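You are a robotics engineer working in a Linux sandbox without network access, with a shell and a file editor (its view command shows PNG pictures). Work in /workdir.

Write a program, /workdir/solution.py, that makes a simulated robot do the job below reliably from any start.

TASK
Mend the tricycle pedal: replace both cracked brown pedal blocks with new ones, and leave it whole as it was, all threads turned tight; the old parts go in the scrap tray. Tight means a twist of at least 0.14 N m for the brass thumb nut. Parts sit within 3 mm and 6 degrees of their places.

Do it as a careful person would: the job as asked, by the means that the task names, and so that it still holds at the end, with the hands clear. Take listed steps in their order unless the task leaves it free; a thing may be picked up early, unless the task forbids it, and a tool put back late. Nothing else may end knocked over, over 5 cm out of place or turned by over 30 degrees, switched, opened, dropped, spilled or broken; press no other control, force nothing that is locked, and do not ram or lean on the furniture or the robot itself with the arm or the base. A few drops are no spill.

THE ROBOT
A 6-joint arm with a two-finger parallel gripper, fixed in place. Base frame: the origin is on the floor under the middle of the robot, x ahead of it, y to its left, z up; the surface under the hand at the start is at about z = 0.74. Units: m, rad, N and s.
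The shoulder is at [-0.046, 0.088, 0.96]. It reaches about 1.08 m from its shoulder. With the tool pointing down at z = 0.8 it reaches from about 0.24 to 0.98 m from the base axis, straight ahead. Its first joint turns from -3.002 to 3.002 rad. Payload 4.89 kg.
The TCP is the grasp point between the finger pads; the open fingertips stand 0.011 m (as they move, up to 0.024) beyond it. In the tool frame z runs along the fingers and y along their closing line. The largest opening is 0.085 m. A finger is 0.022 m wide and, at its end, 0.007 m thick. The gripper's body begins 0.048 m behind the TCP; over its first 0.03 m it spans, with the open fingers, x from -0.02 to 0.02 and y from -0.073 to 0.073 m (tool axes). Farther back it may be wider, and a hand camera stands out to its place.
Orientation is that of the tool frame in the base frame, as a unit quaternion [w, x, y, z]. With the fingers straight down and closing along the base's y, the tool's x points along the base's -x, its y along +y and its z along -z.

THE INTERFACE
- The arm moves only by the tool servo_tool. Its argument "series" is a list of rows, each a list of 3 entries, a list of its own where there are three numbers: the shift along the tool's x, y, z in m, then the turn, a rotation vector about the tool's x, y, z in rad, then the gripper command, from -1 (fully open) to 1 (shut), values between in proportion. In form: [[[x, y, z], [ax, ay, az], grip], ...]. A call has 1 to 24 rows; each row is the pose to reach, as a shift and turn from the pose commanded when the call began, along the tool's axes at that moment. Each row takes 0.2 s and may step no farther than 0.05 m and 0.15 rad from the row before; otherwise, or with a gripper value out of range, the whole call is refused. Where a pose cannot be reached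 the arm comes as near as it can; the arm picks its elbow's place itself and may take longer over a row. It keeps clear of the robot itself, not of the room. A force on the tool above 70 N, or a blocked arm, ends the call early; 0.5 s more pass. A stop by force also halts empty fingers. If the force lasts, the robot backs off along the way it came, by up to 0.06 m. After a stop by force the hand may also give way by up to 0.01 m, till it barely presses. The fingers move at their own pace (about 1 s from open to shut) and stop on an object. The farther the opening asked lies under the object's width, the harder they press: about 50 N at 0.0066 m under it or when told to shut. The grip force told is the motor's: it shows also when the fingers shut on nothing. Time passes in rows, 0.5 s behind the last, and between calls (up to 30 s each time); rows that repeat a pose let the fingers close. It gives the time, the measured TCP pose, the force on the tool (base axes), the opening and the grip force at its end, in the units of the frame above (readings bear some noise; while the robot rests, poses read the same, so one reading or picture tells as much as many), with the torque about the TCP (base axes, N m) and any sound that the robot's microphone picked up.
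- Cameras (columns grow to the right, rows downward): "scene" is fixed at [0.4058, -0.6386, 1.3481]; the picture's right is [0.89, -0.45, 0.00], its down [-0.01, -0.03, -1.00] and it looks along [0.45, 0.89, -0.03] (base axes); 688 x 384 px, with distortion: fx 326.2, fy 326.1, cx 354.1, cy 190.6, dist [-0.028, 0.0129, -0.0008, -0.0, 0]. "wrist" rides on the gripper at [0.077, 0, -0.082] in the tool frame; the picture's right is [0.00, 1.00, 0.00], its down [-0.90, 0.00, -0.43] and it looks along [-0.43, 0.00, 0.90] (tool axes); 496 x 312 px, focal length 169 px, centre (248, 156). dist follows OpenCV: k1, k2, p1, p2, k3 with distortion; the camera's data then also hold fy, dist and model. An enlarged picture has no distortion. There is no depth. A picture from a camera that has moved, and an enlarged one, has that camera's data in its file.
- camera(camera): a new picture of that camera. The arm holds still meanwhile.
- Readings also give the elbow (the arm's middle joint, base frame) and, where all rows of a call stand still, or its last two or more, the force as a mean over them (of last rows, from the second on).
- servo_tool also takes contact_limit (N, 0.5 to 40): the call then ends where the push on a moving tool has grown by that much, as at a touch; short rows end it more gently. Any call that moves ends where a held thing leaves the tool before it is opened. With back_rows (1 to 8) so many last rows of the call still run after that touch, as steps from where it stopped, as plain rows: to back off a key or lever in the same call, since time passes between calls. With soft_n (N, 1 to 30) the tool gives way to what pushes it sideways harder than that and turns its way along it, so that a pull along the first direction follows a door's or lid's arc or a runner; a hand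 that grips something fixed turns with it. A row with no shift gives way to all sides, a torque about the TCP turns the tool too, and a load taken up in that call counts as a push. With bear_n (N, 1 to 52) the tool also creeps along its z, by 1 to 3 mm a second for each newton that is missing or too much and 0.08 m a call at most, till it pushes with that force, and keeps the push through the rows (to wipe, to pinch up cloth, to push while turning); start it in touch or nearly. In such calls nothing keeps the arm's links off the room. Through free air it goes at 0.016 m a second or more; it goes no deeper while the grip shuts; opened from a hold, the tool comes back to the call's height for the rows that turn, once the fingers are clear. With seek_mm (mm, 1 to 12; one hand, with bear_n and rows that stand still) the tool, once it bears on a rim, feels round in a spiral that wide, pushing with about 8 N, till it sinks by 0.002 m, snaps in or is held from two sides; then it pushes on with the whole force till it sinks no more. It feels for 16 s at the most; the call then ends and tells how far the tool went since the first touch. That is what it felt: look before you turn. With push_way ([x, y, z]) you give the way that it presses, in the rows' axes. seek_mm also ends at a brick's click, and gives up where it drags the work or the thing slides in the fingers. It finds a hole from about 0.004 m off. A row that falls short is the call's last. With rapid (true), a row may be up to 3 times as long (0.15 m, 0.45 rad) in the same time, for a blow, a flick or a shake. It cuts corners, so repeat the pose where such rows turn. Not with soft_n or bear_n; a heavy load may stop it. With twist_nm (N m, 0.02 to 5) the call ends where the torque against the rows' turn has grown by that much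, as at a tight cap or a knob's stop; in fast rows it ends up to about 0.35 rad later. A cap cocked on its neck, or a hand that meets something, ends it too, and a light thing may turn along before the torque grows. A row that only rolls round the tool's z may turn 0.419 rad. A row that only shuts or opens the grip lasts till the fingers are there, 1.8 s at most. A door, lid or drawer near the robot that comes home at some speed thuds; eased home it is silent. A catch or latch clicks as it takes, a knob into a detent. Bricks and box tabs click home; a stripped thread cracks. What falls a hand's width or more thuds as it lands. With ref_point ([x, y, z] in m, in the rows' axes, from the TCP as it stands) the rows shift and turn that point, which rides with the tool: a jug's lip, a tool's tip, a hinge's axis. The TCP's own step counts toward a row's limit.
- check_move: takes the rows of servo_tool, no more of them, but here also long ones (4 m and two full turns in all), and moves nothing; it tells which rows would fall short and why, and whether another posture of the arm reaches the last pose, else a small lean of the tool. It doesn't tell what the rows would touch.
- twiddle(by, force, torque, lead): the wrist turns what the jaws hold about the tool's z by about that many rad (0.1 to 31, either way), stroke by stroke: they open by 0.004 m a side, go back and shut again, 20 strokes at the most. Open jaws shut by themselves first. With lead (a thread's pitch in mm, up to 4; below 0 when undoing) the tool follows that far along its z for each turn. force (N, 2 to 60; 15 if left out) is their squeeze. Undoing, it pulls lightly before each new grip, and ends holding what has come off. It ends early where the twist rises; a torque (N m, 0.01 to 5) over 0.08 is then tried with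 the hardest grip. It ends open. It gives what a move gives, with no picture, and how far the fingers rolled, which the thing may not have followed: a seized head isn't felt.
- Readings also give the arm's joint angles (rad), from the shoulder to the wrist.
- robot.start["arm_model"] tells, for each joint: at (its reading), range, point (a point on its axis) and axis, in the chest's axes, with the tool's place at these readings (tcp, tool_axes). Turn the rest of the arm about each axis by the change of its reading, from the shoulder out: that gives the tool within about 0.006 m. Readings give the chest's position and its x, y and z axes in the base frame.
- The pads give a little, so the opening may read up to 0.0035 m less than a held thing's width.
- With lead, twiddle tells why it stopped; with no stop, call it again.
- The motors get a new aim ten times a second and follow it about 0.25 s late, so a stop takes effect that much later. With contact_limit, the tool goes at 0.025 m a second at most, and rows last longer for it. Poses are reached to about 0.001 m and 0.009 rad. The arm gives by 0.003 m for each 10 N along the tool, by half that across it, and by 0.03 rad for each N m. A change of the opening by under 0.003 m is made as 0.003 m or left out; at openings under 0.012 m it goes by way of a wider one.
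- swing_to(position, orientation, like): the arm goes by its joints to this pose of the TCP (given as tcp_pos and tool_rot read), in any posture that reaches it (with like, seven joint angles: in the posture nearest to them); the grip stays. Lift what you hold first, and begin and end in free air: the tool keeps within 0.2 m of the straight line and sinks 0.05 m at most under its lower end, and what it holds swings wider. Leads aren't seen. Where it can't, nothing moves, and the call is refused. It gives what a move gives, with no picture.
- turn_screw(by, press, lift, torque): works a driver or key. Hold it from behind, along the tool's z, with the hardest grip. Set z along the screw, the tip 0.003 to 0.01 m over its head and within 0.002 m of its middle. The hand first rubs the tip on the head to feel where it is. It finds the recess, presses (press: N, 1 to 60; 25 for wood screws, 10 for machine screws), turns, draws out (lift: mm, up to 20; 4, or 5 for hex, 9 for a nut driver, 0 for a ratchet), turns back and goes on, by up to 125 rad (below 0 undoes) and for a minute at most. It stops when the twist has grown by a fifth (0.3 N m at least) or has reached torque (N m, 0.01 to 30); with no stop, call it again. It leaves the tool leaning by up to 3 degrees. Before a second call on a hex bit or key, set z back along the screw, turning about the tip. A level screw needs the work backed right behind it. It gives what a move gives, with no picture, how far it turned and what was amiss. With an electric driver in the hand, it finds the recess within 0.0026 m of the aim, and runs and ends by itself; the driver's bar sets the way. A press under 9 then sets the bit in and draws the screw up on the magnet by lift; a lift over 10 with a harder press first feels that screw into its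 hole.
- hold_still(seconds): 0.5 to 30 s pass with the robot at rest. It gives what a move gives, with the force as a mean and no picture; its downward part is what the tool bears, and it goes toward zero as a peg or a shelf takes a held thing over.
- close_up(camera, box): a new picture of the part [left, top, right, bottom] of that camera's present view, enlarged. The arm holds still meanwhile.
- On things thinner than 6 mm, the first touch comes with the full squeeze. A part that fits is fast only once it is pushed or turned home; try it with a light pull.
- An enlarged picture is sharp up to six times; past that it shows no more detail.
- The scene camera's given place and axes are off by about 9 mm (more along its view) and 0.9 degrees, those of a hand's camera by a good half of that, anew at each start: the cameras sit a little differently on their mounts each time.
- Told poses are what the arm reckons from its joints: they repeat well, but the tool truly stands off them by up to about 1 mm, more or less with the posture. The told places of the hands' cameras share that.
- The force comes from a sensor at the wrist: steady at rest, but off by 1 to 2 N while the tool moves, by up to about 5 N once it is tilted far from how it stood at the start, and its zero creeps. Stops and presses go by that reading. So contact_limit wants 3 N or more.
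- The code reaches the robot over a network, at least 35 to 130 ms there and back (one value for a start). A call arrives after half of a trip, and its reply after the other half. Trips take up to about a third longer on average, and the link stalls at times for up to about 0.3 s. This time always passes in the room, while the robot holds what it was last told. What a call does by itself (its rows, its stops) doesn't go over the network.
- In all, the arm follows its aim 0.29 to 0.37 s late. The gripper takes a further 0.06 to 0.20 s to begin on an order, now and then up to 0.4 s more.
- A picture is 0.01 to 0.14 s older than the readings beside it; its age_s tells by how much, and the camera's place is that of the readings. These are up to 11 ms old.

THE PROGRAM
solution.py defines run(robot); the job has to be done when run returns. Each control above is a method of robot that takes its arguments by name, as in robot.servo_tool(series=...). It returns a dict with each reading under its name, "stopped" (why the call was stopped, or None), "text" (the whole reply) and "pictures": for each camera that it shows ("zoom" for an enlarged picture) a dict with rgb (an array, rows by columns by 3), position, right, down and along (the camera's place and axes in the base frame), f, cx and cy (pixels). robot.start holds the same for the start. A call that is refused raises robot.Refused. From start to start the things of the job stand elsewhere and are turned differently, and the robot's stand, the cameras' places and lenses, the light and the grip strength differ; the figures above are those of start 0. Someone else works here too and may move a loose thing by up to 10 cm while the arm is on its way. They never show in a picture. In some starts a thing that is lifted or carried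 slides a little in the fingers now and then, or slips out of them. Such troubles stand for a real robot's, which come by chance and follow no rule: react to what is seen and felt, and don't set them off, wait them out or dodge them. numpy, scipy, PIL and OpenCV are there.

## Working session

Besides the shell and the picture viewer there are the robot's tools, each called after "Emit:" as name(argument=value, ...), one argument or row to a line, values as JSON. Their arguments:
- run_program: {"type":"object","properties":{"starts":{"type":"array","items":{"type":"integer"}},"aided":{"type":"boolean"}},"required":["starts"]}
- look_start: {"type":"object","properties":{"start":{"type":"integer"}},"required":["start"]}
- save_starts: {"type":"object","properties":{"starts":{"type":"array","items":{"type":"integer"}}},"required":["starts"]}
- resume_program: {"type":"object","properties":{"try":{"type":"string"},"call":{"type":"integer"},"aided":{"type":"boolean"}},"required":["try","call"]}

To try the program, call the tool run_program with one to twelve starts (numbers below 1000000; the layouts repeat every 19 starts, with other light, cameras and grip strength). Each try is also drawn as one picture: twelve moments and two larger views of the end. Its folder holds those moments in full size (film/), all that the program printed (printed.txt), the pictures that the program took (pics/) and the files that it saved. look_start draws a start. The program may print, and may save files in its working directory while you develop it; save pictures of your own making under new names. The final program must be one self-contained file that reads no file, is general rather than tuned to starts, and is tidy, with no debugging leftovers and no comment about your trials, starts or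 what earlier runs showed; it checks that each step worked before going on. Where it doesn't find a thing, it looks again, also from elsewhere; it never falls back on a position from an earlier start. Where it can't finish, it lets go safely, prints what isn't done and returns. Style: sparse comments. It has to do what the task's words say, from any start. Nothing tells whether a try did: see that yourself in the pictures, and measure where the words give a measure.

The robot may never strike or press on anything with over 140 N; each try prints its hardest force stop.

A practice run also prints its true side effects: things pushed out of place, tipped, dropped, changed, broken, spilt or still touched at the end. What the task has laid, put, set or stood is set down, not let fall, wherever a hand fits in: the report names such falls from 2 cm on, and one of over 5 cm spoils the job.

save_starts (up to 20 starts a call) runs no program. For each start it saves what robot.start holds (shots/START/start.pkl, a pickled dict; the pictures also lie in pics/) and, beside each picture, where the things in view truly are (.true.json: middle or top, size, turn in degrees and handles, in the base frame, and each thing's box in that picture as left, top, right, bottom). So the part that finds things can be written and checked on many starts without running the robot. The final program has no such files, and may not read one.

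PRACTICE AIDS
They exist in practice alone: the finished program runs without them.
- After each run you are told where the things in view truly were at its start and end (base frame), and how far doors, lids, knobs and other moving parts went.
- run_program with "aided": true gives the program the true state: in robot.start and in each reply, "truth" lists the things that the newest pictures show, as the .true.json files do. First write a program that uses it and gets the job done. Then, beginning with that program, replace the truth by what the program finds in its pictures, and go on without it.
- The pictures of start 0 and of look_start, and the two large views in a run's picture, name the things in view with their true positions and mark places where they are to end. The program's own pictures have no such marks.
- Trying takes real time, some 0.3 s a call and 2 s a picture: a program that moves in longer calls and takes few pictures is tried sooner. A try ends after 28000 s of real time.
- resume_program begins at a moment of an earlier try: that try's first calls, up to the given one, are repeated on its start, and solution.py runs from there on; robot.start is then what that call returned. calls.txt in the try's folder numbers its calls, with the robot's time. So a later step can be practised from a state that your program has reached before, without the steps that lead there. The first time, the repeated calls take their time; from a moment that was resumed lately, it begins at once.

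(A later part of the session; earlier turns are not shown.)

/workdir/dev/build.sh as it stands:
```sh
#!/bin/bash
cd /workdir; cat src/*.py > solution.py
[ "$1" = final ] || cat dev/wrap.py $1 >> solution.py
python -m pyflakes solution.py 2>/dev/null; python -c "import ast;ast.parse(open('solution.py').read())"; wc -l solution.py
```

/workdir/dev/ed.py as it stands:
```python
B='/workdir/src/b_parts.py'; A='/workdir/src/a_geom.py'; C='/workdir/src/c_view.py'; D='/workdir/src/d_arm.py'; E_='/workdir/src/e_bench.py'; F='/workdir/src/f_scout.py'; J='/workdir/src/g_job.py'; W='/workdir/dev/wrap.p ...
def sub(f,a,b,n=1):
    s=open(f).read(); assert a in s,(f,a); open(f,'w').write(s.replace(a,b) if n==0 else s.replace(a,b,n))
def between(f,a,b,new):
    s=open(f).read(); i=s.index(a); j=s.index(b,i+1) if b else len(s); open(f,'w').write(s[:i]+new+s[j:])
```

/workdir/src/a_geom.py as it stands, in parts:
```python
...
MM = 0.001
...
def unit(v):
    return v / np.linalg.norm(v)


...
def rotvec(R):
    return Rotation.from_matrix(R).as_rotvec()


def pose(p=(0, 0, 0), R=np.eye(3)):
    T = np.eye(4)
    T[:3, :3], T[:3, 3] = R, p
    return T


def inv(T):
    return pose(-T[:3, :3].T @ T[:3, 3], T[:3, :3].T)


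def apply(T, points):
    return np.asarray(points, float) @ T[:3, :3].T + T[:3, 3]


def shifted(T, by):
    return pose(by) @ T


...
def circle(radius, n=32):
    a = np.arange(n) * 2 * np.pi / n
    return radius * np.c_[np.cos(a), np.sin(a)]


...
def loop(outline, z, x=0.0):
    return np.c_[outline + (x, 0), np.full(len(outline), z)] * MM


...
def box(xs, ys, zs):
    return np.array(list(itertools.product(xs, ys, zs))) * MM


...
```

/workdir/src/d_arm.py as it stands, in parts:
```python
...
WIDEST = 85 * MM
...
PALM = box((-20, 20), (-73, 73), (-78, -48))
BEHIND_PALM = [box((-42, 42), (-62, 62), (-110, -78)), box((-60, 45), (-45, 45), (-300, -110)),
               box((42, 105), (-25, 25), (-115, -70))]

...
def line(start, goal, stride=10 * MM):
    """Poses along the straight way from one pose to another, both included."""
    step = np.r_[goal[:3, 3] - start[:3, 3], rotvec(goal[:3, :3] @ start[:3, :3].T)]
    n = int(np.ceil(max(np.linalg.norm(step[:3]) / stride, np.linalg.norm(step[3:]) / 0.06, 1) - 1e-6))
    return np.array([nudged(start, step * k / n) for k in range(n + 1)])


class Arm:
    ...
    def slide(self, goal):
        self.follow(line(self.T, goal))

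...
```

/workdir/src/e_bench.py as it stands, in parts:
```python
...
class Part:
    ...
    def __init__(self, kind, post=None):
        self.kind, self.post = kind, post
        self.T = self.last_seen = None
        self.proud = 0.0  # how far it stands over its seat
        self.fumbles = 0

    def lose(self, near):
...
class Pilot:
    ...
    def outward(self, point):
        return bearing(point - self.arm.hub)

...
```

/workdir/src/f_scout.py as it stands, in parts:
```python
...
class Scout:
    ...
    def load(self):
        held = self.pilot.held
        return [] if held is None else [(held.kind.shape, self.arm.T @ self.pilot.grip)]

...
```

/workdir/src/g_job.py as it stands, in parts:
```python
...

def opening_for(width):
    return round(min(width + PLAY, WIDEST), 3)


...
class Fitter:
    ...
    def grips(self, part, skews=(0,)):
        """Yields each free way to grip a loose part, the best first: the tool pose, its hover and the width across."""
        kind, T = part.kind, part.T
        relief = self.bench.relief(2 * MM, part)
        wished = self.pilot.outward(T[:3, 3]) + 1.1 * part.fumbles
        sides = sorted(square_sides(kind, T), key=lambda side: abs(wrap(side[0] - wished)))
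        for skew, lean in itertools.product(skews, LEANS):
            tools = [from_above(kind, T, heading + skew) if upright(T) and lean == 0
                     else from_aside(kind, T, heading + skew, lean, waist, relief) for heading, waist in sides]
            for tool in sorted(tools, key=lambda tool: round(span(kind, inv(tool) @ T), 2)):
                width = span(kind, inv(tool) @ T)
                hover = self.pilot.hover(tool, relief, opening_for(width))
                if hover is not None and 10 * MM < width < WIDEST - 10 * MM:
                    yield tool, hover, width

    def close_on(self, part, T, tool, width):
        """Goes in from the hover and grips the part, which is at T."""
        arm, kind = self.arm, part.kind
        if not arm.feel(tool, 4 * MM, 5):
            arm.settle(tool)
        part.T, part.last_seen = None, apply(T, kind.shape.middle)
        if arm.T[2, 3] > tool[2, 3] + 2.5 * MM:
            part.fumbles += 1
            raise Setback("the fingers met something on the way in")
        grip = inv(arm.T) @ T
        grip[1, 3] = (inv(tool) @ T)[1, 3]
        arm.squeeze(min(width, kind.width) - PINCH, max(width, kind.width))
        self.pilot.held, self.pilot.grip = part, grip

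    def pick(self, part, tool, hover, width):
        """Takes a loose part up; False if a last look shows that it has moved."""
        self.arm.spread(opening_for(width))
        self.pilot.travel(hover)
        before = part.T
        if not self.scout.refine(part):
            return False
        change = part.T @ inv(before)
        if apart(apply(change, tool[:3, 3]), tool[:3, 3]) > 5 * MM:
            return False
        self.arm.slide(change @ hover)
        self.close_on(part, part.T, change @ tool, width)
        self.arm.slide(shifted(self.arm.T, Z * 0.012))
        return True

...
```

Emit:
resume_program(
  try="026_start4",
  call=156,
  aided=true,
)

```text
start 4: the program ran to its end; ended at 262 s after 7 calls; force stops 0; side effects: pedal nut is still touched; picture: runs/027_start4/film.png
truly, at the start (base frame, m): new white pedal block middle [0.69, 0.582, 0.781], turned 125.0 degrees; new white pedal block middle [0.639, 0.477, 0.781], turned -11.0 degrees; red end plate middle [0.615, 0.35, 0.858], turned -90.0 degrees; nylon spindle bush middle [0.615, 0.35, 0.863], turned -90.0 degrees; brass thumb nut middle [0.615, 0.382, 0.865], turned -90.0 degrees; brass thumb nut middle [0.615, 0.318, 0.865], turned -90.0 degrees; black dust cap middle [0.615, 0.35, 0.88], turned -90.0 degrees; cracked brown pedal block middle [0.615, 0.382, 0.82], turned -90.0 degrees; cracked brown pedal block middle [0.615, 0.318, 0.82], turned -90.0 degrees; scrap tray top [0.69, 0.145, 0.753], turned -90.0 degrees; pedal stand middle [0.615, 0.35, 0.815], turned -90.0 degrees; scrap tray middle [0.69, 0.145, 0.763], turned -90.0 degrees; pedal board middle [0.68, 0.35, 0.749], turned -90.0 degrees
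truly, at the end (base frame, m): new white pedal block middle [0.69, 0.582, 0.781], turned 125.0 degrees; new white pedal block middle [0.639, 0.477, 0.781], turned -11.0 degrees; red end plate middle [0.615, 0.35, 0.858], turned -90.0 degrees; nylon spindle bush middle [0.615, 0.35, 0.863], turned -90.0 degrees; brass thumb nut middle [0.615, 0.382, 0.865], turned -90.0 degrees; brass thumb nut middle [0.615, 0.318, 0.865], turned -90.0 degrees; black dust cap middle [0.61, 0.258, 0.757], turned -171.0 degrees; cracked brown pedal block middle [0.615, 0.382, 0.82], turned -90.0 degrees; cracked brown pedal block middle [0.615, 0.318, 0.82], turned -90.0 degrees; scrap tray top [0.69, 0.145, 0.753], turned -90.0 degrees; pedal stand middle [0.615, 0.35, 0.815], turned -90.0 degrees; pedal board middle [0.68, 0.35, 0.749], turned -90.0 degrees; scrap tray middle [0.69, 0.145, 0.763], turned -90.0 degrees; pedal leaflet middle [0.948, 0.423, 0.873], turned -89.0 degrees
P [0.6095 0.2581 0.8432] [-0.1 -0.4  0.2] [ 0.05 -0.02  0.  ] 0.0356 None
P [0.6095 0.258  0.791 ] [-0.5 -1.   1.6] [ 0.17 -0.04  0.03] 0.0356 stopped in row 15: the force on the tool changed by as much as was asked; the commanded pose now lies
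P [0.6096 0.2581 0.7911] [-0.2 -0.5  1. ] [ 0.07 -0.01  0.  ] 0.0356 None
P [0.6098 0.2583 0.7909] [-0.5 -0.9  1.5] [ 0.15 -0.05  0.02] 0.0356 stopped in row 3: the force on the tool changed by as much as was asked; the commanded pose now lies 
P [0.6098 0.2583 0.7911] [-0.1 -0.5  1.3] [ 0.1   0.01 -0.01] 0.0356 None
[   0    0.0] cpu 0 pictures 0
```

```bash
cd /workdir; ls runs/027_start4/pics runs/027_start4; python - <<'E'
from PIL import Image
import glob
fs=sorted(glob.glob('runs/027_start4/pics/*.png'))
for f in fs: print(f, Image.open(f).size)
E
```

```text
runs/027_start4:
calls.txt
film
film.png
log.pkl
pics
printed.txt
solution.py
trace.txt

runs/027_start4/pics:
189_scene.json
189_scene.png
190_zoom.json
190_zoom.png
191_wrist.json
191_wrist.png
runs/027_start4/pics/189_scene.png (688, 384)
runs/027_start4/pics/190_zoom.png (688, 382)
runs/027_start4/pics/191_wrist.png (496, 312)
```

View /workdir/runs/027_start4/film.png

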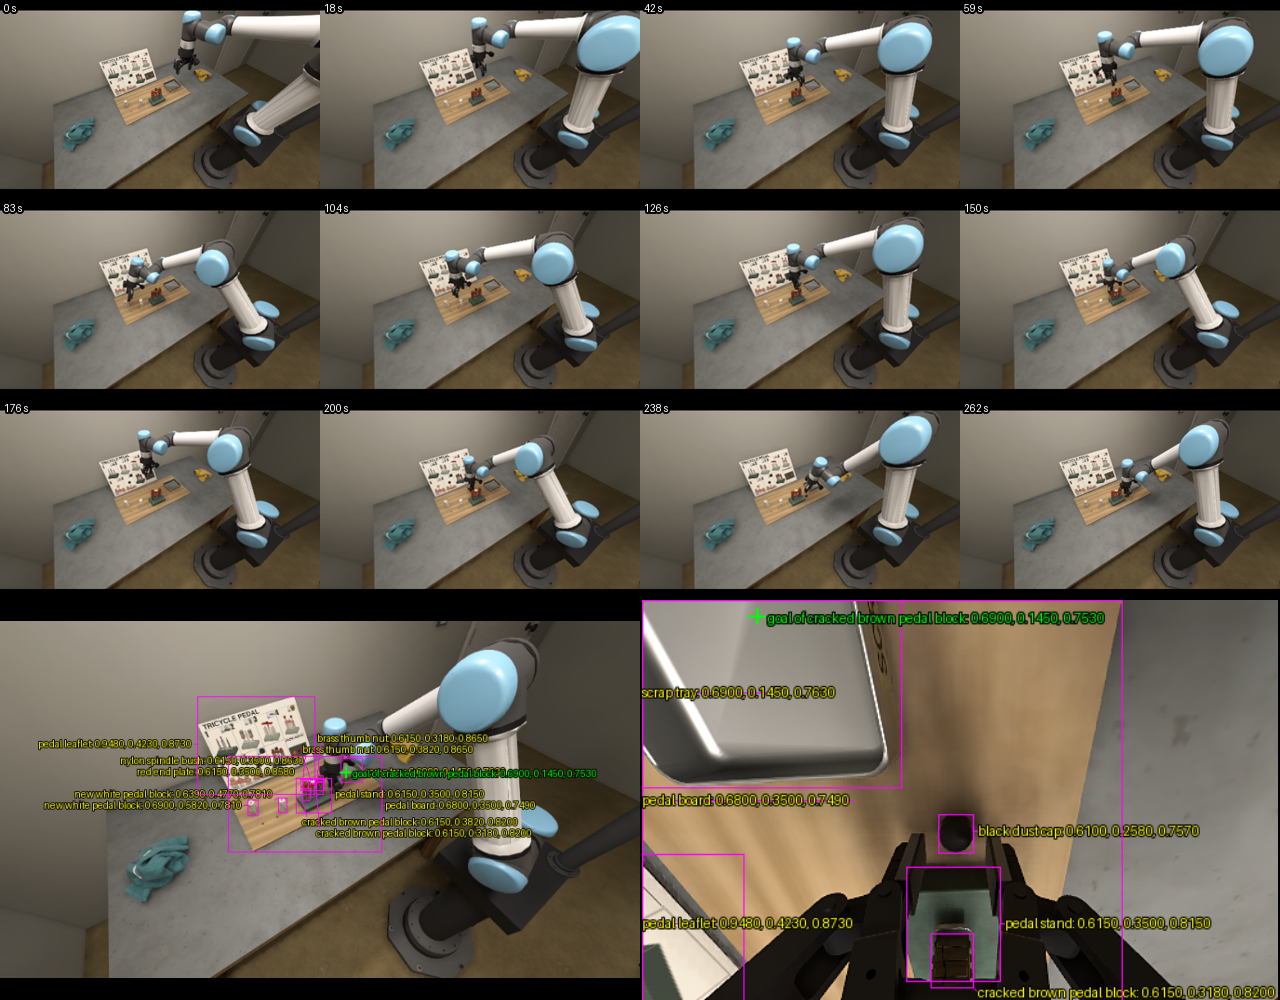

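View /workdir/runs/027_start4/pics/190_zoom.png

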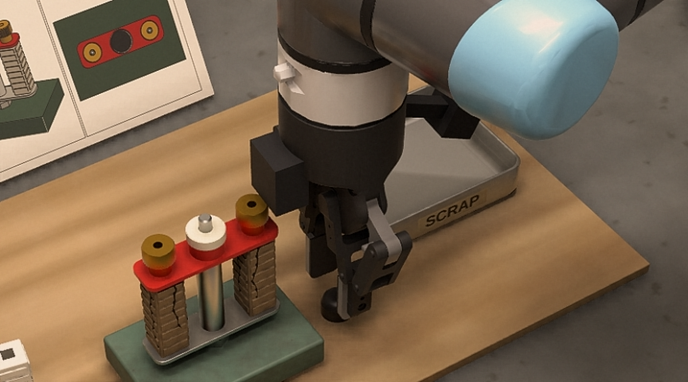

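```bash
cd /workdir; cat runs/027_start4/pics/190_zoom.json | head -c 700; cat > dev/t20.py <<'E'
import json,sys,numpy as np,cv2,itertools
exec(open('/workdir/src/a_geom.py').read())
j=json.load(open('/workdir/runs/027_start4/pics/190_zoom.json'))
im=cv2.imread('/workdir/runs/027_start4/pics/190_zoom.png')
im=(255*(im/255.)**0.55).astype(np.uint8)
S=2; im=cv2.resize(im,None,fx=S,fy=S,interpolation=cv2.INTER_CUBIC)
def pr(P):
    P=np.asarray(P)-j['position']; d=P@np.array(j['along'])
    return np.stack([j['cx']+j['f']*(P@np.array(j['right']))/d, j['cy']+j['f']*(P@np.array(j['down']))/d],-1)
off=np.array([252,204])-pr([0.615,0.318,0.875]); print(off, pr([0.615,0.382,0.875])+off)
y=unit(np.array([-0.99,0.1,0])); z=-Z; x=np.cross(y,z)
T=pose([0.6096,0.2581,0.7911],np.c_[x,y,z])
def drawbox(b,c):
    p=(pr(apply(T,b))+off)*S
    for a,k in itertools.combinations(range(8),2):
        if bin(a^k).count('1')==1: cv2.line(im,tuple(p[a].round().astype(int)),tuple(p[k].round().astype(int)),c,1)
drawbox(box((-62,-36),(-18,18),(-122,-84)),(0,255,0))
drawbox(box((42,105),(-25,25),(-115,-70)),(0,255,255))
for zz in (-84,-120,-155):
    p=(pr(apply(T,loop(circle(38,48),zz)))+off)*S
    for q in p: cv2.circle(im,tuple(q.round().astype(int)),1,(255,255,0),-1)
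cv2.imwrite('/workdir/dev/m.png',im[0:700,350:1100])
E
python dev/t20.py
```

```text
{"position": [0.057, 0.6454, 1.4989], "right": [-0.5464, -0.8376, 0.0], "down": [-0.6332, 0.413, -0.6546], "along": [0.5482, -0.3576, -0.756], "f": 1510.2, "cx": 314.5, "cy": 344.1, "age_s": 0.122}[-10.74279503  -4.82504811] [157.77531276 246.23848932]
```

View /workdir/dev/m.png

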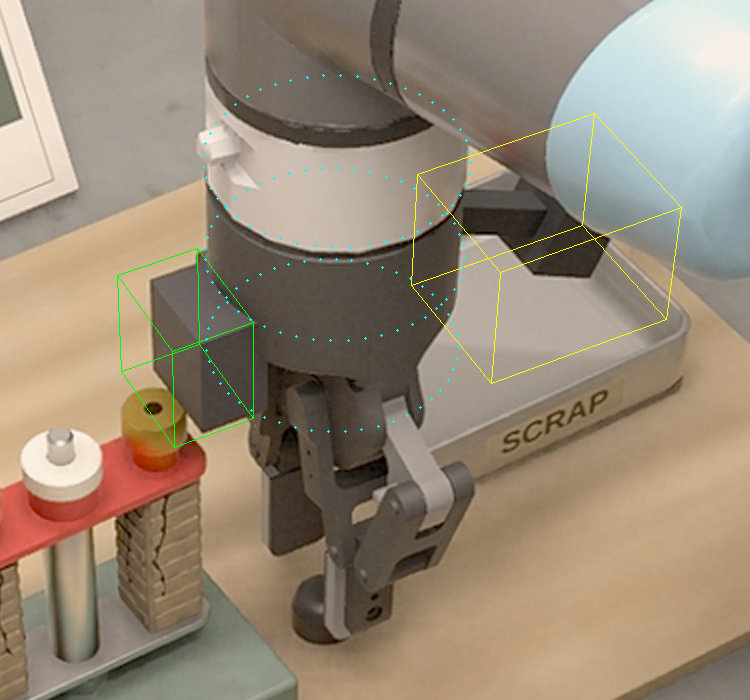

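```bash
cd /workdir; grep -n "" runs/026_start4/trace.txt | sed -n '/^\w*:\[ 502/,/^\w*:\[ 830/p' | sed -E 's/ +/ /g; s/spindle //; s/^[0-9]+://' | cut -c1-170; sed -n 503,516p runs/026_start4/calls.txt | tr '\n' ';'
```

```text
[ 502 757.3] identify bush [0.707 0.35 0.758] True at [0.7069 0.3499 0.7609] tilt 90.0 err [-0.1 -0.1 0.9] true tilt 90 0.69
[ 502 757.3] == restage bush
[ 502 757.3] pick bush tool z [ 0.07 0.87 -0.48] y [ 1. -0.08 0. ] width 22
[ 508 770.7] refine bush True at [0.7065 0.3495 0.7609] tilt 90.0 err [-0.5 -0.5 0.9] true tilt 90 0.63
[ 516 781.5] . servo_tool stopped: stopped in row 1: the held thing left the tool; the commande heard: None [0.7049 0.331 0.7941] [-3. 0.1 2.7] 0.0179
Trying again: nothing between the fingers
[ 533 807.1] identify bush [0.706 0.356 0.758] True at [0.7059 0.3564 0.7598] tilt 63.0 err [-0.1 -0.6 0.8] true tilt 64 0.78
[ 533 807.1] == restage bush
[ 533 807.1] pick bush tool z [ 0. 0. -1.] y [-0.08 -1. 0. ] width 25
[ 538 817.8] refine bush True at [0.7061 0.3563 0.7598] tilt 63.0 err [ 0.1 -0.7 0.8] true tilt 64 0.62
Trying again: nothing between the fingers
[ 564 857.9] identify bush [0.706 0.356 0.758] True at [0.706 0.3565 0.7609] tilt 90.0 err [0. 0.5 0.9] true tilt 90 0.67
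[ 564 857.9] == restage bush
[ 564 857.9] pick bush tool z [ 0. 0. -1.] y [-0.08 -1. 0. ] width 17
[ 569 868.1] refine bush True at [0.706 0.3564 0.7609] tilt 90.0 err [0. 0.4 0.9] true tilt 90 0.73
[ 589 894.8] refine bush True at [0.7086 0.3514 0.7609] tilt 90.0 err [0.6 0.4 0.9] true tilt 90 0.72
[ 589 894.8] set_down True tool z [-0. -0.01 -1. ] at [0.7086 0.3511 0.7609] tilt 90.0 err [0.6 0.1 0.9] true tilt 90
[ 603 919.6] identify bush [0.709 0.351 0.758] True at [0.7085 0.3512 0.7609] tilt 90.0 err [0.5 0.2 0.9] true tilt 90 0.67
[ 603 919.6] == restage bush
[ 603 919.6] pick bush tool z [ 0.08 0.87 -0.48] y [ 1. -0.09 0. ] width 22
[ 609 932.7] refine bush True at [0.708 0.3506 0.7609] tilt 90.0 err [ 0. -0.4 0.9] true tilt 90 0.67
[ 617 944.8] . servo_tool stopped: stopped in row 1: the held thing left the tool; the commande heard: None [0.7066 0.3326 0.7945] [-3. 0.3 2.6] 0.0185
Trying again: nothing between the fingers
[ 634 969.3] identify bush [0.709 0.35 0.758] True at [0.7088 0.3495 0.7609] tilt 90.0 err [0.8 0.5 0.9] true tilt 90 0.72
[ 634 969.3] == restage bush
[ 634 969.3] pick bush tool z [ 0.06 0.71 -0.7 ] y [ 1. -0.09 0. ] width 22
[ 640 982.0] refine bush True at [0.708 0.349 0.7609] tilt 90.0 err [ 0. -0. 0.9] true tilt 90 0.74
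[ 663 1015.6] refine bush True at [0.7089 0.3521 0.7582] tilt 0.0 err [-0.1 2.1 1.2] true tilt 0 0.65
[ 663 1015.6] set_down True tool z [-0.05 -0.7 -0.71] at [0.7086 0.3511 0.7582] tilt 0.0 err [-0.4 1.1 1.2] true tilt 0
[ 677 1036.2] identify bush [0.71 0.351 0.758] True at [0.7089 0.3503 0.7582] tilt 0.0 err [-0.1 0.3 1.2] true tilt 0 0.68
[ 677 1036.2] pick bush tool z [ 0. 0. -1.] y [-0.77 0.64 0. ] width 22
[ 680 1041.8] refine bush True at [0.7089 0.3506 0.7582] tilt 0.0 err [-0.1 0.6 1.2] true tilt 0 0.56
[ 694 1063.6] . servo_tool stopped: stopped in row 5: the held thing left the tool; the commande heard: None [0.7091 0.411 0.9195] [0. 0.2 2.3] 0.0188
Trying again: nothing between the fingers
[ 710 1086.3] identify bush [0.701 0.422 0.758] True at [0.7016 0.421 0.7598] tilt 63.0 err [-0.4 -0. 0.8] true tilt 64 0.75
[ 710 1086.3] == restage bush
[ 710 1086.3] pick bush tool z [-0.42 0.23 -0.88] y [0.48 0.88 0. ] width 22
[ 716 1097.5] refine bush True at [0.7021 0.4208 0.7598] tilt 63.0 err [ 0.1 -0.2 0.8] true tilt 64 0.8
[ 727 1112.5] . servo_tool stopped: stopped in row 2: the held thing left the tool; the commande heard: None [0.7129 0.415 0.8473] [0.3 0.8 1.1] 0.0168
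Trying again: nothing between the fingers
[ 742 1134.4] identify bush [0.7 0.422 0.758] True at [0.7007 0.4213 0.7598] tilt 63.0 err [-0.3 0.3 0.8] true tilt 64 0.73
[ 742 1134.4] == restage bush
[ 742 1134.4] pick bush tool z [-0.46 0.12 -0.88] y [-0.26 -0.97 0. ] width 22
[ 748 1144.8] refine bush True at [0.7028 0.4193 0.7598] tilt 63.0 err [ 1.8 -1.7 0.8] true tilt 64 0.81
[ 771 1178.4] refine bush True at [0.7105 0.3515 0.7582] tilt 0.0 err [0.5 0.5 1.2] true tilt 0 0.64
[ 771 1178.4] set_down True tool z [-0.07 -0.56 -0.82] at [0.7086 0.3511 0.7582] tilt 0.0 err [-1.4 0.1 1.2] true tilt 0
[ 784 1196.1] identify bush [0.712 0.352 0.758] True at [0.7105 0.3506 0.7582] tilt 0.0 err [ 0.5 -0.4 1.2] true tilt 0 0.67
[ 784 1196.1] pick bush tool z [ 0. 0. -1.] y [-0.76 0.65 0. ] width 22
[ 787 1201.8] refine bush True at [0.7103 0.3504 0.7582] tilt 0.0 err [ 0.3 -0.6 1.2] true tilt 0 0.51
[ 798 1220.8] . servo_tool stopped: stopped in row 9: the held thing left the tool; the commande heard: thud [0.7214 0.3377 0.9115] [-1.7 -0.8 -1.6] 0.0188
Trying again: nothing between the fingers
[ 814 1244.8] identify bush [0.744 0.335 0.758] True at [0.7424 0.3341 0.7582] tilt 0.0 err [0.4 0.1 1.2] true tilt 0 0.63
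[ 814 1244.8] pick bush tool z [ 0. 0. -1.] y [-0.43 0.9 0. ] width 22
[ 818 1252.5] refine bush True at [0.7426 0.3339 0.7582] tilt 0.0 err [ 0.6 -0.1 1.2] true tilt 0 0.53
[ 830 1272.9] DROP bush 0.7 0.09
503 760.8 s servo_tool;504 761.8 s servo_tool;505 765.7 s servo_tool;506 769.5 s servo_tool;507 770.7 s servo_tool;508 770.7 s close_up;509 771.7 s servo_tool;510 775.0 s servo_tool;511 775.9 s servo_tool;512 776.8 s servo_tool;513 777.7 s servo_tool;514 779.2 s servo_tool;515 780.3 s hold_still;516 781.5 s servo_tool;
```

```bash
cd /workdir; grep -B3 -A2 "Trying again" runs/026_start12/trace.txt | sed -E 's/ +/ /g; s/spindle |dust |thumb //; s/err \[[^]]*\] //' | cut -c1-150
```

```text
[ 392 626.4] identify bush [0.288 0.566 0.757] True at [0.2878 0.565 0.7575] tilt 4.3 true tilt 0 0.75
[ 392 626.4] pick bush tool z [ 0. 0. -1.] y [-1. -0.09 0. ] width 23
[ 396 633.0] refine bush True at [0.288 0.5656 0.7575] tilt 4.3 true tilt 0 0.56
Trying again: nothing between the fingers
[ 419 664.7] identify bush [0.358 0.496 0.757] True at [0.3559 0.4976 0.757 ] tilt 0.0 true tilt 0 0.67
[ 419 664.7] pick bush tool z [ 0. 0. -1.] y [-0.75 0.66 0. ] width 22
--
[ 548 869.4] refine bush True at [0.2841 0.5661 0.757 ] tilt 0.0 true tilt 0 0.71
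[ 548 869.4] set_down True tool z [-0.12 0.1 -0.99] at [0.2868 0.5648 0.757 ] tilt 0.0 true tilt 0
[ 632 1008.2] . servo_tool stopped: stopped in row 1: the held thing left the tool; the commande heard: thud [0.3497 0.6502 0.8582] [2.1 0. 1.7] 0.016
Trying again: nothing between the fingers
[ 646 1030.5] identify nut [0.354 0.678 0.758] True at [0.3524 0.679 0.758 ] tilt 73.3 true tilt 69 0.64
[ 646 1030.5] == restage nut
[ 646 1030.5] pick nut tool z [-0.51 0.33 -0.8 ] y [0.54 0.84 0. ] width 19
[ 652 1042.2] refine nut True at [0.3525 0.6791 0.758 ] tilt 73.3 true tilt 69 0.53
[ 662 1058.1] . servo_tool stopped: stopped in row 14: the held thing left the tool; the command heard: None [0.3345 0.6638 0.8501] [-0.6 0. 0.3] 0.01
Trying again: nothing between the fingers
[ 676 1080.4] identify nut [0.314 0.667 0.758] True at [0.3147 0.6664 0.758 ] tilt 73.3 true tilt 68 0.64
[ 676 1080.4] == restage nut
--
[ 822 1317.1] == restage nut
[ 822 1317.1] pick nut tool z [-0.68 0.21 -0.7 ] y [0.29 0.96 0. ] width 19
[ 828 1327.9] refine nut True at [0.3325 0.6489 0.7578] tilt 90.0 true tilt 90 0.69
Trying again: nothing between the fingers
[ 851 1361.5] identify nut [0.333 0.648 0.758] True at [0.3327 0.6487 0.7578] tilt 90.0 true tilt 90 0.74
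[ 851 1361.5] == restage nut
```

```bash
cd /workdir/dev; cat > p9.py <<'E'
from ed import *
sub(D,"""BEHIND_PALM = [box((-42, 42), (-62, 62), (-110, -78)), box((-60, 45), (-45, 45), (-300, -110)),
               box((42, 105), (-25, 25), (-115, -70))]""","""BEHIND_PALM = [box((-42, 42), (-62, 62), (-110, -78)), box((-60, 45), (-45, 45), (-300, -110)),
               box((42, 105), (-25, 25), (-115, -70)), box((-57, -42), (-21, 21), (-120, -80))]""")
sub(E_,"        self.fumbles = 0\n","        self.fumbles = []  # tool poses in which it couldn't be taken up\n")
sub(J,"""        wished = self.pilot.outward(T[:3, 3]) + 1.1 * part.fumbles
""","""        wished = self.pilot.outward(T[:3, 3])
""")
sub(J,"""                if hover is not None and 10 * MM < width < WIDEST - 10 * MM:
                    yield""","""                fumbled = any(alike(tool, other) for other in part.fumbles[-4:])
                if hover is not None and 10 * MM < width < WIDEST - 10 * MM and not fumbled:
                    yield""")
sub(J,"""def opening_for(width):""","""def alike(a, b):
    step = inv(a) @ b
    return np.linalg.norm(step[:3, 3]) < 8 * MM and np.linalg.norm(rotvec(step[:3, :3])) < 0.25


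def opening_for(width):""")
sub(J,"""            part.fumbles += 1
""","")
sub(J,"""        self.close_on(part, part.T, change @ tool, width)
        self.arm.slide(shifted(self.arm.T, Z * 0.012))
        return True""","""        part.fumbles.append(change @ tool)
        self.close_on(part, part.T, change @ tool, width)
        self.arm.slide(shifted(self.arm.T, Z * 0.012))
        part.fumbles.clear()
        return True""")
E
python p9.py; cd ..; dev/build.sh
```

```text
1843 solution.py
```

Emit:
run_program(
  starts=[0,1,2,3,6,8,10,11],
  aided=true,
)

```text
start 0: the program ran to its end; ended at 1577 s after 1084 calls; force stops 0; side effects: none; picture: runs/028_start0/film.png
truly, at the start (base frame, m): new white pedal block middle [0.181, 0.806, 0.781], turned -137.0 degrees; new white pedal block middle [0.076, 0.912, 0.781], turned 166.0 degrees; red end plate middle [0.258, 0.682, 0.858], turned -45.0 degrees; nylon spindle bush middle [0.258, 0.682, 0.863], turned -45.0 degrees; brass thumb nut middle [0.235, 0.705, 0.865], turned -45.0 degrees; brass thumb nut middle [0.281, 0.66, 0.865], turned -45.0 degrees; black dust cap middle [0.258, 0.682, 0.88], turned -45.0 degrees; cracked brown pedal block middle [0.235, 0.705, 0.82], turned -45.0 degrees; cracked brown pedal block middle [0.281, 0.66, 0.82], turned -45.0 degrees; scrap tray top [0.456, 0.59, 0.753], turned -45.0 degrees; pedal stand middle [0.258, 0.682, 0.815], turned -45.0 degrees; scrap tray middle [0.456, 0.59, 0.763], turned -45.0 degrees
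truly, at the end (base frame, m): new white pedal block middle [0.28, 0.659, 0.82], turned -45.0 degrees; new white pedal block middle [0.235, 0.704, 0.82], turned -135.0 degrees; red end plate middle [0.258, 0.682, 0.858], turned -45.0 degrees; nylon spindle bush middle [0.258, 0.682, 0.863], turned -9.0 degrees; brass thumb nut middle [0.28, 0.659, 0.865], turned -168.0 degrees; brass thumb nut middle [0.235, 0.704, 0.865], turned -46.0 degrees; black dust cap middle [0.323, 0.747, 0.757], turned -44.0 degrees; cracked brown pedal block middle [0.477, 0.569, 0.785], turned -44.0 degrees; cracked brown pedal block middle [0.433, 0.609, 0.785], turned -45.0 degrees; scrap tray top [0.456, 0.59, 0.753], turned -45.0 degrees; pedal stand middle [0.258, 0.682, 0.815], turned -45.0 degrees; pedal board middle [0.304, 0.728, 0.749], turned -45.0 degrees; scrap tray middle [0.456, 0.59, 0.763], turned -45.0 degrees; pedal leaflet middle [0.488, 0.912, 0.873], turned -45.0 degrees
Trying again: the end plate won't go on
Trying again: the spindle bush isn't in its seat
Trying again: nothing between the fingers
Trying again: nothing between the fingers
Trying again: nothing between the fingers
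Trying again: nothing between the fingers
Trying again: nothing between the fingers
Trying again: nothing between the fingers
Trying again: nothing between the fingers
Trying again: nothing between the fingers
Trying again: nothing between the fingers
Stopped: too many setbacks. Not done: fit the spindle bush; fit the dust cap; see that an old block is in the scrap tray; see that an old block is in the scrap tray.
[1084 1577.3] cpu 42 pictures 99

start 1: the program ran to its end; ended at 1284 s after 818 calls; force stops 0; side effects: none; picture: runs/028_start1/film.png
truly, at the start (base frame, m): new white pedal block middle [0.578, -0.638, 0.781], turned -136.0 degrees; new white pedal block middle [0.625, -0.531, 0.781], turned -97.0 degrees; red end plate middle [0.45, -0.615, 0.858], turned -180.0 degrees; brass thumb nut middle [0.482, -0.615, 0.865], turned -180.0 degrees; brass thumb nut middle [0.418, -0.615, 0.865], turned -180.0 degrees; black dust cap middle [0.45, -0.615, 0.88], turned 180.0 degrees; cracked brown pedal block middle [0.482, -0.615, 0.82], turned 180.0 degrees; cracked brown pedal block middle [0.418, -0.615, 0.82], turned 180.0 degrees; scrap tray top [0.245, -0.69, 0.753], turned 180.0 degrees; yellow duster middle [-0.124, -0.668, 0.76], its own corners [[-0.093, -0.725, 0.741], [-0.17, -0.764, 0.741], [-0.098, -0.672, 0.787], [-0.05, -0.61, 0.741]], 21% lying open; scrap tray middle [0.245, -0.69, 0.763], turned 180.0 degrees
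truly, at the end (base frame, m): new white pedal block middle [0.418, -0.616, 0.82], turned -90.0 degrees; red end plate middle [0.449, -0.615, 0.858], turned 179.0 degrees; nylon spindle bush middle [0.449, -0.615, 0.863], turned -94.0 degrees; brass thumb nut middle [0.481, -0.615, 0.865], turned -160.0 degrees; brass thumb nut middle [0.417, -0.615, 0.865], turned -132.0 degrees; black dust cap middle [0.451, -0.709, 0.757], turned 180.0 degrees; cracked brown pedal block middle [0.274, -0.69, 0.785], turned -180.0 degrees; pedal stand middle [0.449, -0.615, 0.815], turned 180.0 degrees; pedal board middle [0.45, -0.68, 0.749], turned -180.0 degrees; scrap tray middle [0.245, -0.69, 0.763], turned -180.0 degrees; pedal leaflet middle [0.45, -0.94, 0.873], turned 180.0 degrees
Trying again: the spindle bush isn't in its seat
Trying again: nothing between the fingers
Trying again: nothing between the fingers
Trying again: nothing between the fingers
Trying again: nothing between the fingers
Trying again: nothing between the fingers
Trying again: nothing between the fingers
Trying again: nothing between the fingers
Trying again: nothing between the fingers
Trying again: nothing between the fingers
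Stopped: too many setbacks. Not done: fit the spindle bush; fit the dust cap; see that an old block is in the scrap tray; see that an old block is in the scrap tray.
[ 818 1283.6] cpu 29 pictures 81

start 2: the program ran to its end; ended at 1333 s after 833 calls; force stops 0; side effects: none; picture: runs/028_start2/film.png
truly, at the start (base frame, m): new white pedal block middle [0.016, 0.924, 0.781], turned -43.0 degrees; new white pedal block middle [0.022, 0.828, 0.781], turned -53.0 degrees; red end plate middle [0.152, 0.718, 0.858], turned -45.0 degrees; nylon spindle bush middle [0.152, 0.718, 0.863], turned -45.0 degrees; brass thumb nut middle [0.129, 0.74, 0.865], turned -45.0 degrees; brass thumb nut middle [0.175, 0.695, 0.865], turned -45.0 degrees; black dust cap middle [0.152, 0.718, 0.88], turned -45.0 degrees; cracked brown pedal block middle [0.129, 0.74, 0.82], turned -45.0 degrees; cracked brown pedal block middle [0.175, 0.695, 0.82], turned -45.0 degrees; scrap tray top [0.35, 0.626, 0.753], turned -45.0 degrees; pedal stand middle [0.152, 0.718, 0.815], turned -45.0 degrees
truly, at the end (base frame, m): new white pedal block middle [0.129, 0.74, 0.82], turned 45.0 degrees; new white pedal block middle [0.175, 0.695, 0.82], turned -45.0 degrees; red end plate middle [0.152, 0.718, 0.858], turned 133.0 degrees; nylon spindle bush middle [0.152, 0.718, 0.863], turned 3.0 degrees; brass thumb nut middle [0.175, 0.695, 0.865], turned 47.0 degrees; brass thumb nut middle [0.129, 0.74, 0.865], turned -131.0 degrees; black dust cap middle [0.218, 0.785, 0.757], turned -45.0 degrees; cracked brown pedal block middle [0.372, 0.605, 0.785], turned -45.0 degrees; cracked brown pedal block middle [0.329, 0.646, 0.785], turned -44.0 degrees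; scrap tray top [0.35, 0.626, 0.753], turned -45.0 degrees; pedal stand middle [0.152, 0.717, 0.815], turned -45.0 degrees; pedal board middle [0.198, 0.764, 0.749], turned -45.0 degrees; scrap tray middle [0.35, 0.626, 0.763], turned -45.0 degrees; pedal leaflet middle [0.382, 0.947, 0.873], turned -45.0 degrees
Trying again: the spindle bush isn't in its seat
Trying again: nothing between the fingers
Trying again: nothing between the fingers
Trying again: nothing between the fingers
Trying again: nothing between the fingers
Trying again: nothing between the fingers
Trying again: nothing between the fingers
Trying again: nothing between the fingers
Trying again: nothing between the fingers
Trying again: nothing between the fingers
Stopped: too many setbacks. Not done: fit the spindle bush; fit the dust cap; see that an old block is in the scrap tray; see that an old block is in the scrap tray.
[ 833 1333.3] cpu 30 pictures 84

start 3: the program ran to its end; ended at 1361 s after 874 calls; force stops 0; side effects: none; picture: runs/028_start3/film.png
truly, at the start (base frame, m): new white pedal block middle [0.149, 0.753, 0.781], turned 18.0 degrees; new white pedal block middle [0.124, 0.962, 0.751], turned -44.0 degrees; red end plate middle [0.329, 0.682, 0.858], turned -45.0 degrees; nylon spindle bush middle [0.329, 0.682, 0.863], turned -45.0 degrees; brass thumb nut middle [0.306, 0.705, 0.865], turned -45.0 degrees; brass thumb nut middle [0.351, 0.66, 0.865], turned -45.0 degrees; black dust cap middle [0.329, 0.682, 0.88], turned -45.0 degrees; cracked brown pedal block middle [0.306, 0.705, 0.82], turned -45.0 degrees; cracked brown pedal block middle [0.351, 0.66, 0.82], turned -45.0 degrees; scrap tray top [0.527, 0.59, 0.753], turned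 -45.0 degrees; pedal stand middle [0.329, 0.682, 0.815], turned -45.0 degrees; scrap tray middle [0.527, 0.59, 0.763], turned -45.0 degrees; pedal board middle [0.375, 0.728, 0.749], turned -45.0 degrees
truly, at the end (base frame, m): new white pedal block middle [0.352, 0.659, 0.82], turned 45.0 degrees; new white pedal block middle [0.307, 0.705, 0.82], turned -135.0 degrees; red end plate middle [0.33, 0.682, 0.858], turned 135.0 degrees; nylon spindle bush middle [0.33, 0.682, 0.863], turned -9.0 degrees; brass thumb nut middle [0.307, 0.705, 0.865], turned 168.0 degrees; brass thumb nut middle [0.352, 0.659, 0.865], turned -175.0 degrees; black dust cap middle [0.394, 0.751, 0.757], turned -45.0 degrees; cracked brown pedal block middle [0.549, 0.569, 0.785], turned -45.0 degrees; cracked brown pedal block middle [0.506, 0.611, 0.785], turned -45.0 degrees; scrap tray top [0.527, 0.59, 0.753], turned -45.0 degrees; pedal stand middle [0.33, 0.682, 0.815], turned -45.0 degrees; pedal board middle [0.375, 0.728, 0.749], turned -45.0 degrees; scrap tray middle [0.527, 0.59, 0.763], turned -45.0 degrees; pedal leaflet middle [0.558, 0.912, 0.873], turned -45.0 degrees
Trying again: the spindle bush isn't in its seat
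Trying again: nothing between the fingers
Trying again: nothing between the fingers
Trying again: nothing between the fingers
Trying again: nothing between the fingers
Trying again: nothing between the fingers
Trying again: nothing between the fingers
Trying again: nothing between the fingers
Trying again: nothing between the fingers
Trying again: nothing between the fingers
Stopped: too many setbacks. Not done: fit the spindle bush; fit the dust cap; see that an old block is in the scrap tray; see that an old block is in the scrap tray.
[ 874 1360.6] cpu 35 pictures 95

start 6: the program ran to its end; ended at 1250 s after 808 calls; force stops 0; side effects: none; picture: runs/028_start6/film.png
truly, at the start (base frame, m): new white pedal block middle [0.634, 0.525, 0.781], turned 22.0 degrees; new white pedal block middle [0.646, 0.419, 0.781], turned -44.0 degrees; red end plate middle [0.615, 0.25, 0.858], turned -90.0 degrees; brass thumb nut middle [0.615, 0.282, 0.865], turned -90.0 degrees; brass thumb nut middle [0.615, 0.218, 0.865], turned -90.0 degrees; black dust cap middle [0.615, 0.25, 0.88], turned -90.0 degrees; cracked brown pedal block middle [0.615, 0.282, 0.82], turned -90.0 degrees; cracked brown pedal block middle [0.615, 0.218, 0.82], turned -90.0 degrees; scrap tray top [0.69, 0.045, 0.753], turned -90.0 degrees
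truly, at the end (base frame, m): new white pedal block middle [0.615, 0.283, 0.82], turned 90.0 degrees; new white pedal block middle [0.614, 0.218, 0.82], turned 0.0 degrees; red end plate middle [0.615, 0.25, 0.858], turned -90.0 degrees; brass thumb nut middle [0.615, 0.282, 0.865], turned -62.0 degrees; brass thumb nut middle [0.615, 0.218, 0.865], turned 166.0 degrees; black dust cap middle [0.615, 0.25, 0.88], turned -68.0 degrees; cracked brown pedal block middle [0.689, 0.015, 0.785], turned -90.0 degrees; cracked brown pedal block middle [0.689, 0.075, 0.785], turned -90.0 degrees; scrap tray top [0.69, 0.045, 0.753], turned -90.0 degrees; scrap tray middle [0.69, 0.045, 0.763], turned -90.0 degrees; pedal stand middle [0.615, 0.25, 0.815], turned -90.0 degrees; pedal board middle [0.68, 0.25, 0.749], turned -90.0 degrees; pedal leaflet middle [0.94, 0.25, 0.873], turned -90.0 degrees; yellow duster middle [0.668, -0.324, 0.76], its own corners [[0.725, -0.293, 0.741], [0.764, -0.37, 0.741], [0.672, -0.298, 0.787], [0.61, -0.25, 0.741]], 21% lying open
Trying again: nothing between the fingers
The pedal is mended.
[ 808 1249.9] cpu 40 pictures 94

start 8: the program ran to its end; ended at 1306 s after 784 calls; force stops 0; side effects: none; picture: runs/028_start8/film.png
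truly, at the start (base frame, m): new white pedal block middle [0.156, 0.743, 0.781], turned 63.0 degrees; new white pedal block middle [0.15, 0.907, 0.781], turned 135.0 degrees; red end plate middle [0.293, 0.647, 0.858], turned -45.0 degrees; brass thumb nut middle [0.271, 0.67, 0.865], turned -45.0 degrees; brass thumb nut middle [0.316, 0.624, 0.865], turned -45.0 degrees; black dust cap middle [0.293, 0.647, 0.88], turned -45.0 degrees; cracked brown pedal block middle [0.271, 0.67, 0.82], turned -45.0 degrees; cracked brown pedal block middle [0.316, 0.624, 0.82], turned -45.0 degrees; scrap tray top [0.491, 0.555, 0.753], turned -45.0 degrees
truly, at the end (base frame, m): new white pedal block middle [0.316, 0.625, 0.82], turned 135.0 degrees; new white pedal block middle [0.271, 0.67, 0.82], turned -135.0 degrees; red end plate middle [0.294, 0.647, 0.858], turned 134.0 degrees; brass thumb nut middle [0.316, 0.624, 0.865], turned 163.0 degrees; brass thumb nut middle [0.271, 0.67, 0.865], turned 69.0 degrees; black dust cap middle [0.294, 0.647, 0.88], turned -17.0 degrees; cracked brown pedal block middle [0.513, 0.533, 0.785], turned -45.0 degrees; cracked brown pedal block middle [0.47, 0.577, 0.785], turned -45.0 degrees; scrap tray top [0.492, 0.555, 0.753], turned -45.0 degrees; scrap tray middle [0.492, 0.555, 0.763], turned -45.0 degrees; pedal stand middle [0.294, 0.647, 0.815], turned -45.0 degrees; pedal board middle [0.34, 0.693, 0.749], turned -45.0 degrees; pedal leaflet middle [0.523, 0.877, 0.873], turned -45.0 degrees; yellow duster middle [0.737, 0.279, 0.76], its own corners [[0.755, 0.341, 0.741], [0.837, 0.314, 0.741], [0.721, 0.299, 0.787], [0.644, 0.29, 0.741]], 21% lying open
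The pedal is mended.
[ 784 1305.7] cpu 37 pictures 91

start 10: the program ran to its end; ended at 929 s after 591 calls; force stops 0; side effects: none; picture: runs/028_start10/film.png
truly, at the start (base frame, m): new white pedal block middle [0.744, 0.793, 0.751], turned -173.0 degrees; new white pedal block middle [0.785, 0.705, 0.781], turned 123.0 degrees; red end plate middle [0.715, 0.45, 0.858], turned -90.0 degrees; brass thumb nut middle [0.715, 0.418, 0.865], turned -90.0 degrees; black dust cap middle [0.715, 0.45, 0.88], turned -90.0 degrees; cracked brown pedal block middle [0.715, 0.482, 0.82], turned -90.0 degrees; cracked brown pedal block middle [0.715, 0.418, 0.82], turned -90.0 degrees; scrap tray top [0.79, 0.245, 0.753], turned -90.0 degrees
truly, at the end (base frame, m): new white pedal block middle [0.758, 0.818, 0.751], turned 171.0 degrees; new white pedal block middle [0.715, 0.419, 0.82], turned 180.0 degrees; red end plate middle [0.674, 0.616, 0.755], turned -90.0 degrees; nylon spindle bush middle [0.703, 0.346, 0.757], turned -90.0 degrees; cracked brown pedal block middle [0.79, 0.216, 0.785], turned -90.0 degrees; cracked brown pedal block middle [0.79, 0.276, 0.785], turned -90.0 degrees; scrap tray top [0.79, 0.245, 0.753], turned -90.0 degrees; pedal board middle [0.78, 0.45, 0.749], turned -90.0 degrees; pedal stand middle [0.715, 0.45, 0.815], turned -90.0 degrees; pedal leaflet middle [1.042, 0.459, 0.873], turned -89.0 degrees; scrap tray middle [0.79, 0.245, 0.763], turned -90.0 degrees
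Trying again: nothing between the fingers
Stopped: the new block isn't in sight. Not done: fit the new block; fit the end plate; fit the thumb nut; fit the thumb nut; fit the spindle bush; fit the dust cap; see t
[ 591  929.3] cpu 55 pictures 114

start 11: the program ran to its end; ended at 1336 s after 868 calls; force stops 0; side effects: none; picture: runs/028_start11/film.png
truly, at the start (base frame, m): new white pedal block middle [0.023, 0.844, 0.781], turned -1.0 degrees; new white pedal block middle [0.016, 0.97, 0.781], turned 19.0 degrees; red end plate middle [0.187, 0.753, 0.858], turned -45.0 degrees; nylon spindle bush middle [0.187, 0.753, 0.863], turned -45.0 degrees; brass thumb nut middle [0.165, 0.776, 0.865], turned -45.0 degrees; brass thumb nut middle [0.21, 0.73, 0.865], turned -45.0 degrees; black dust cap middle [0.187, 0.753, 0.88], turned -45.0 degrees; cracked brown pedal block middle [0.165, 0.776, 0.82], turned -45.0 degrees; cracked brown pedal block middle [0.21, 0.73, 0.82], turned -45.0 degrees; scrap tray top [0.385, 0.661, 0.753], turned -45.0 degrees
truly, at the end (base frame, m): new white pedal block middle [0.211, 0.73, 0.82], turned 45.0 degrees; new white pedal block middle [0.165, 0.775, 0.82], turned 45.0 degrees; red end plate middle [0.187, 0.752, 0.858], turned -45.0 degrees; nylon spindle bush middle [0.188, 0.753, 0.863], turned 170.0 degrees; brass thumb nut middle [0.165, 0.775, 0.865], turned -154.0 degrees; brass thumb nut middle [0.211, 0.73, 0.865], turned 130.0 degrees; black dust cap middle [0.188, 0.752, 0.88], turned -2.0 degrees; cracked brown pedal block middle [0.407, 0.64, 0.785], turned -45.0 degrees; cracked brown pedal block middle [0.365, 0.682, 0.785], turned -45.0 degrees; scrap tray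 top [0.386, 0.661, 0.753], turned -45.0 degrees; scrap tray middle [0.386, 0.661, 0.763], turned -45.0 degrees; pedal stand middle [0.188, 0.752, 0.815], turned -45.0 degrees; pedal board middle [0.234, 0.799, 0.749], turned -45.0 degrees; pedal leaflet middle [0.417, 0.983, 0.873], turned -45.0 degrees; yellow duster middle [0.631, 0.385, 0.76], its own corners [[0.649, 0.448, 0.741], [0.731, 0.42, 0.741], [0.615, 0.405, 0.787], [0.538, 0.396, 0.741]], 21% lying open
The pedal is mended.
[ 868 1336.0] cpu 35 pictures 87
```

```bash
cd /workdir; for s in 0 1 2 3 6 8 10 11; do echo "S$s: $(grep sits_on runs/028_start$s/trace.txt | sed -E 's/^\[ *([0-9]+)[^]]*\] sits_on (new |end |thumb |spindle |dust )([a-z]+) [^ ]+ (True|False) ([0-9.]+) ([0-9.]+).*/\1 \3 \4 \5 \6;/; s/True //' | tr '\n' ' ')"; done; grep -A12 "== refit spindle" runs/028_start1/trace.txt | head -24 | cut -c1-170
```

```text
S0: 404 block 0.0 0.83; 494 block 0.0 0.81; 732 plate 0.0 0.75; 825 nut 0.0 0.64; 927 nut 0.0 0.69; 974 bush 5.2 0.47; 
S1: 390 block 0.0 0.83; 418 block 0.0 0.82; 447 plate 0.0 0.79; 549 nut 0.0 0.56; 662 nut 0.0 0.7; 708 bush 5.2 0.54; 
S2: 381 block 0.0 0.86; 440 block 0.0 0.84; 472 plate 0.0 0.76; 573 nut 0.0 0.58; 695 nut 0.0 0.63; 723 bush 5.2 0.49; 
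S3: 376 block 0.0 0.81; 479 block 0.0 0.82; 510 plate 0.8 0.73; 600 nut 0.0 0.64; 699 nut 0.0 0.62; 764 bush 5.2 0.46; 
S6: 192 nut False 6.8 0.03; 393 block 0.0 0.8; 441 block 0.0 0.76; 470 plate 0.0 0.81; 644 nut 0.0 0.65; 745 nut 0.0 0.71; 773 bush 0.0 0.44; 803 cap 0.0 0.76; 
S8: 404 block 0.0 0.88; 466 block 0.0 0.88; 497 plate 0.8 0.77; 595 nut 0.0 0.64; 702 nut 0.0 0.62; 749 bush 0.0 0.49; 779 cap 0.0 0.88; 
S10: 445 block 0.0 0.82; 
S11: 381 block 0.0 0.72; 447 block 0.0 0.73; 476 plate 0.0 0.76; 592 nut 0.0 0.53; 692 nut 0.0 0.56; 759 bush 0.0 0.46; 863 cap 0.0 0.46; 
[ 662 1087.5] == refit spindle bush
[ 662 1087.5] pick spindle bush tool z [ 0.  0. -1.] y [0.37 0.93 0.  ] width 22
[ 666 1094.5] refine spindle bush True at [ 0.5105 -0.6936  0.7581] tilt 0.0 err [-0.5  0.4  1.1] true tilt 0 0.55
[ 681 1114.4]    feel False [-0.3 -0.6  0.5] [ 0.4488 -0.615   0.9188] [ 1.2 -0.5  0.9] 0.024
[ 685 1118.9]    feel True [-0.1 -0.4 21.2] [ 0.4488 -0.615   0.8928] [ 1.  -0.4  0.6] 0.024
[ 690 1124.2]    feel True [-0.2  0.1 21. ] [ 0.4496 -0.615   0.8928] [ 0.6 -0.6  0.4] 0.024
[ 695 1131.0]    feel True [ 0.  -0.2  9. ] [ 0.4492 -0.6143  0.8928] [ 0.6 -1.5  0.4] 0.024
[ 700 1137.0]    feel False [ 0.  -0.5  0.5] [ 0.4484 -0.6143  0.8928] [ 2.3 -3.1  1.6] 0.024
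[ 700 1137.0] lowered spindle bush [-0.4  0.7  0. ] [ 0.  -0.5  3.5] [ 2.3 -3.1  1.6]
[ 701 1139.1] home spindle bush [-0.1 -0.2 -0.3] [ 0.3 -0.2 -0.2] [ 1.7 -2.2  7.1]
[ 708 1149.9] sits_on spindle bush 0.0 True 5.2 0.54 at [ 0.4491 -0.615   0.8641] tilt 0.0 err [ 0.1 -0.   1.1] true tilt 0
Trying again: the spindle bush isn't in its seat
[ 711 1154.1] == refit spindle bush
Trying again: nothing between the fingers
[ 724 1174.3] == refit spindle bush
Trying again: nothing between the fingers
[ 736 1188.1] == refit spindle bush
Trying again: nothing between the fingers
[ 748 1202.4] == refit spindle bush
Trying again: nothing between the fingers
[ 760 1216.3] == refit spindle bush
Trying again: nothing between the fingers
[ 772 1229.7] == refit spindle bush
Trying again: nothing between the fingers
```

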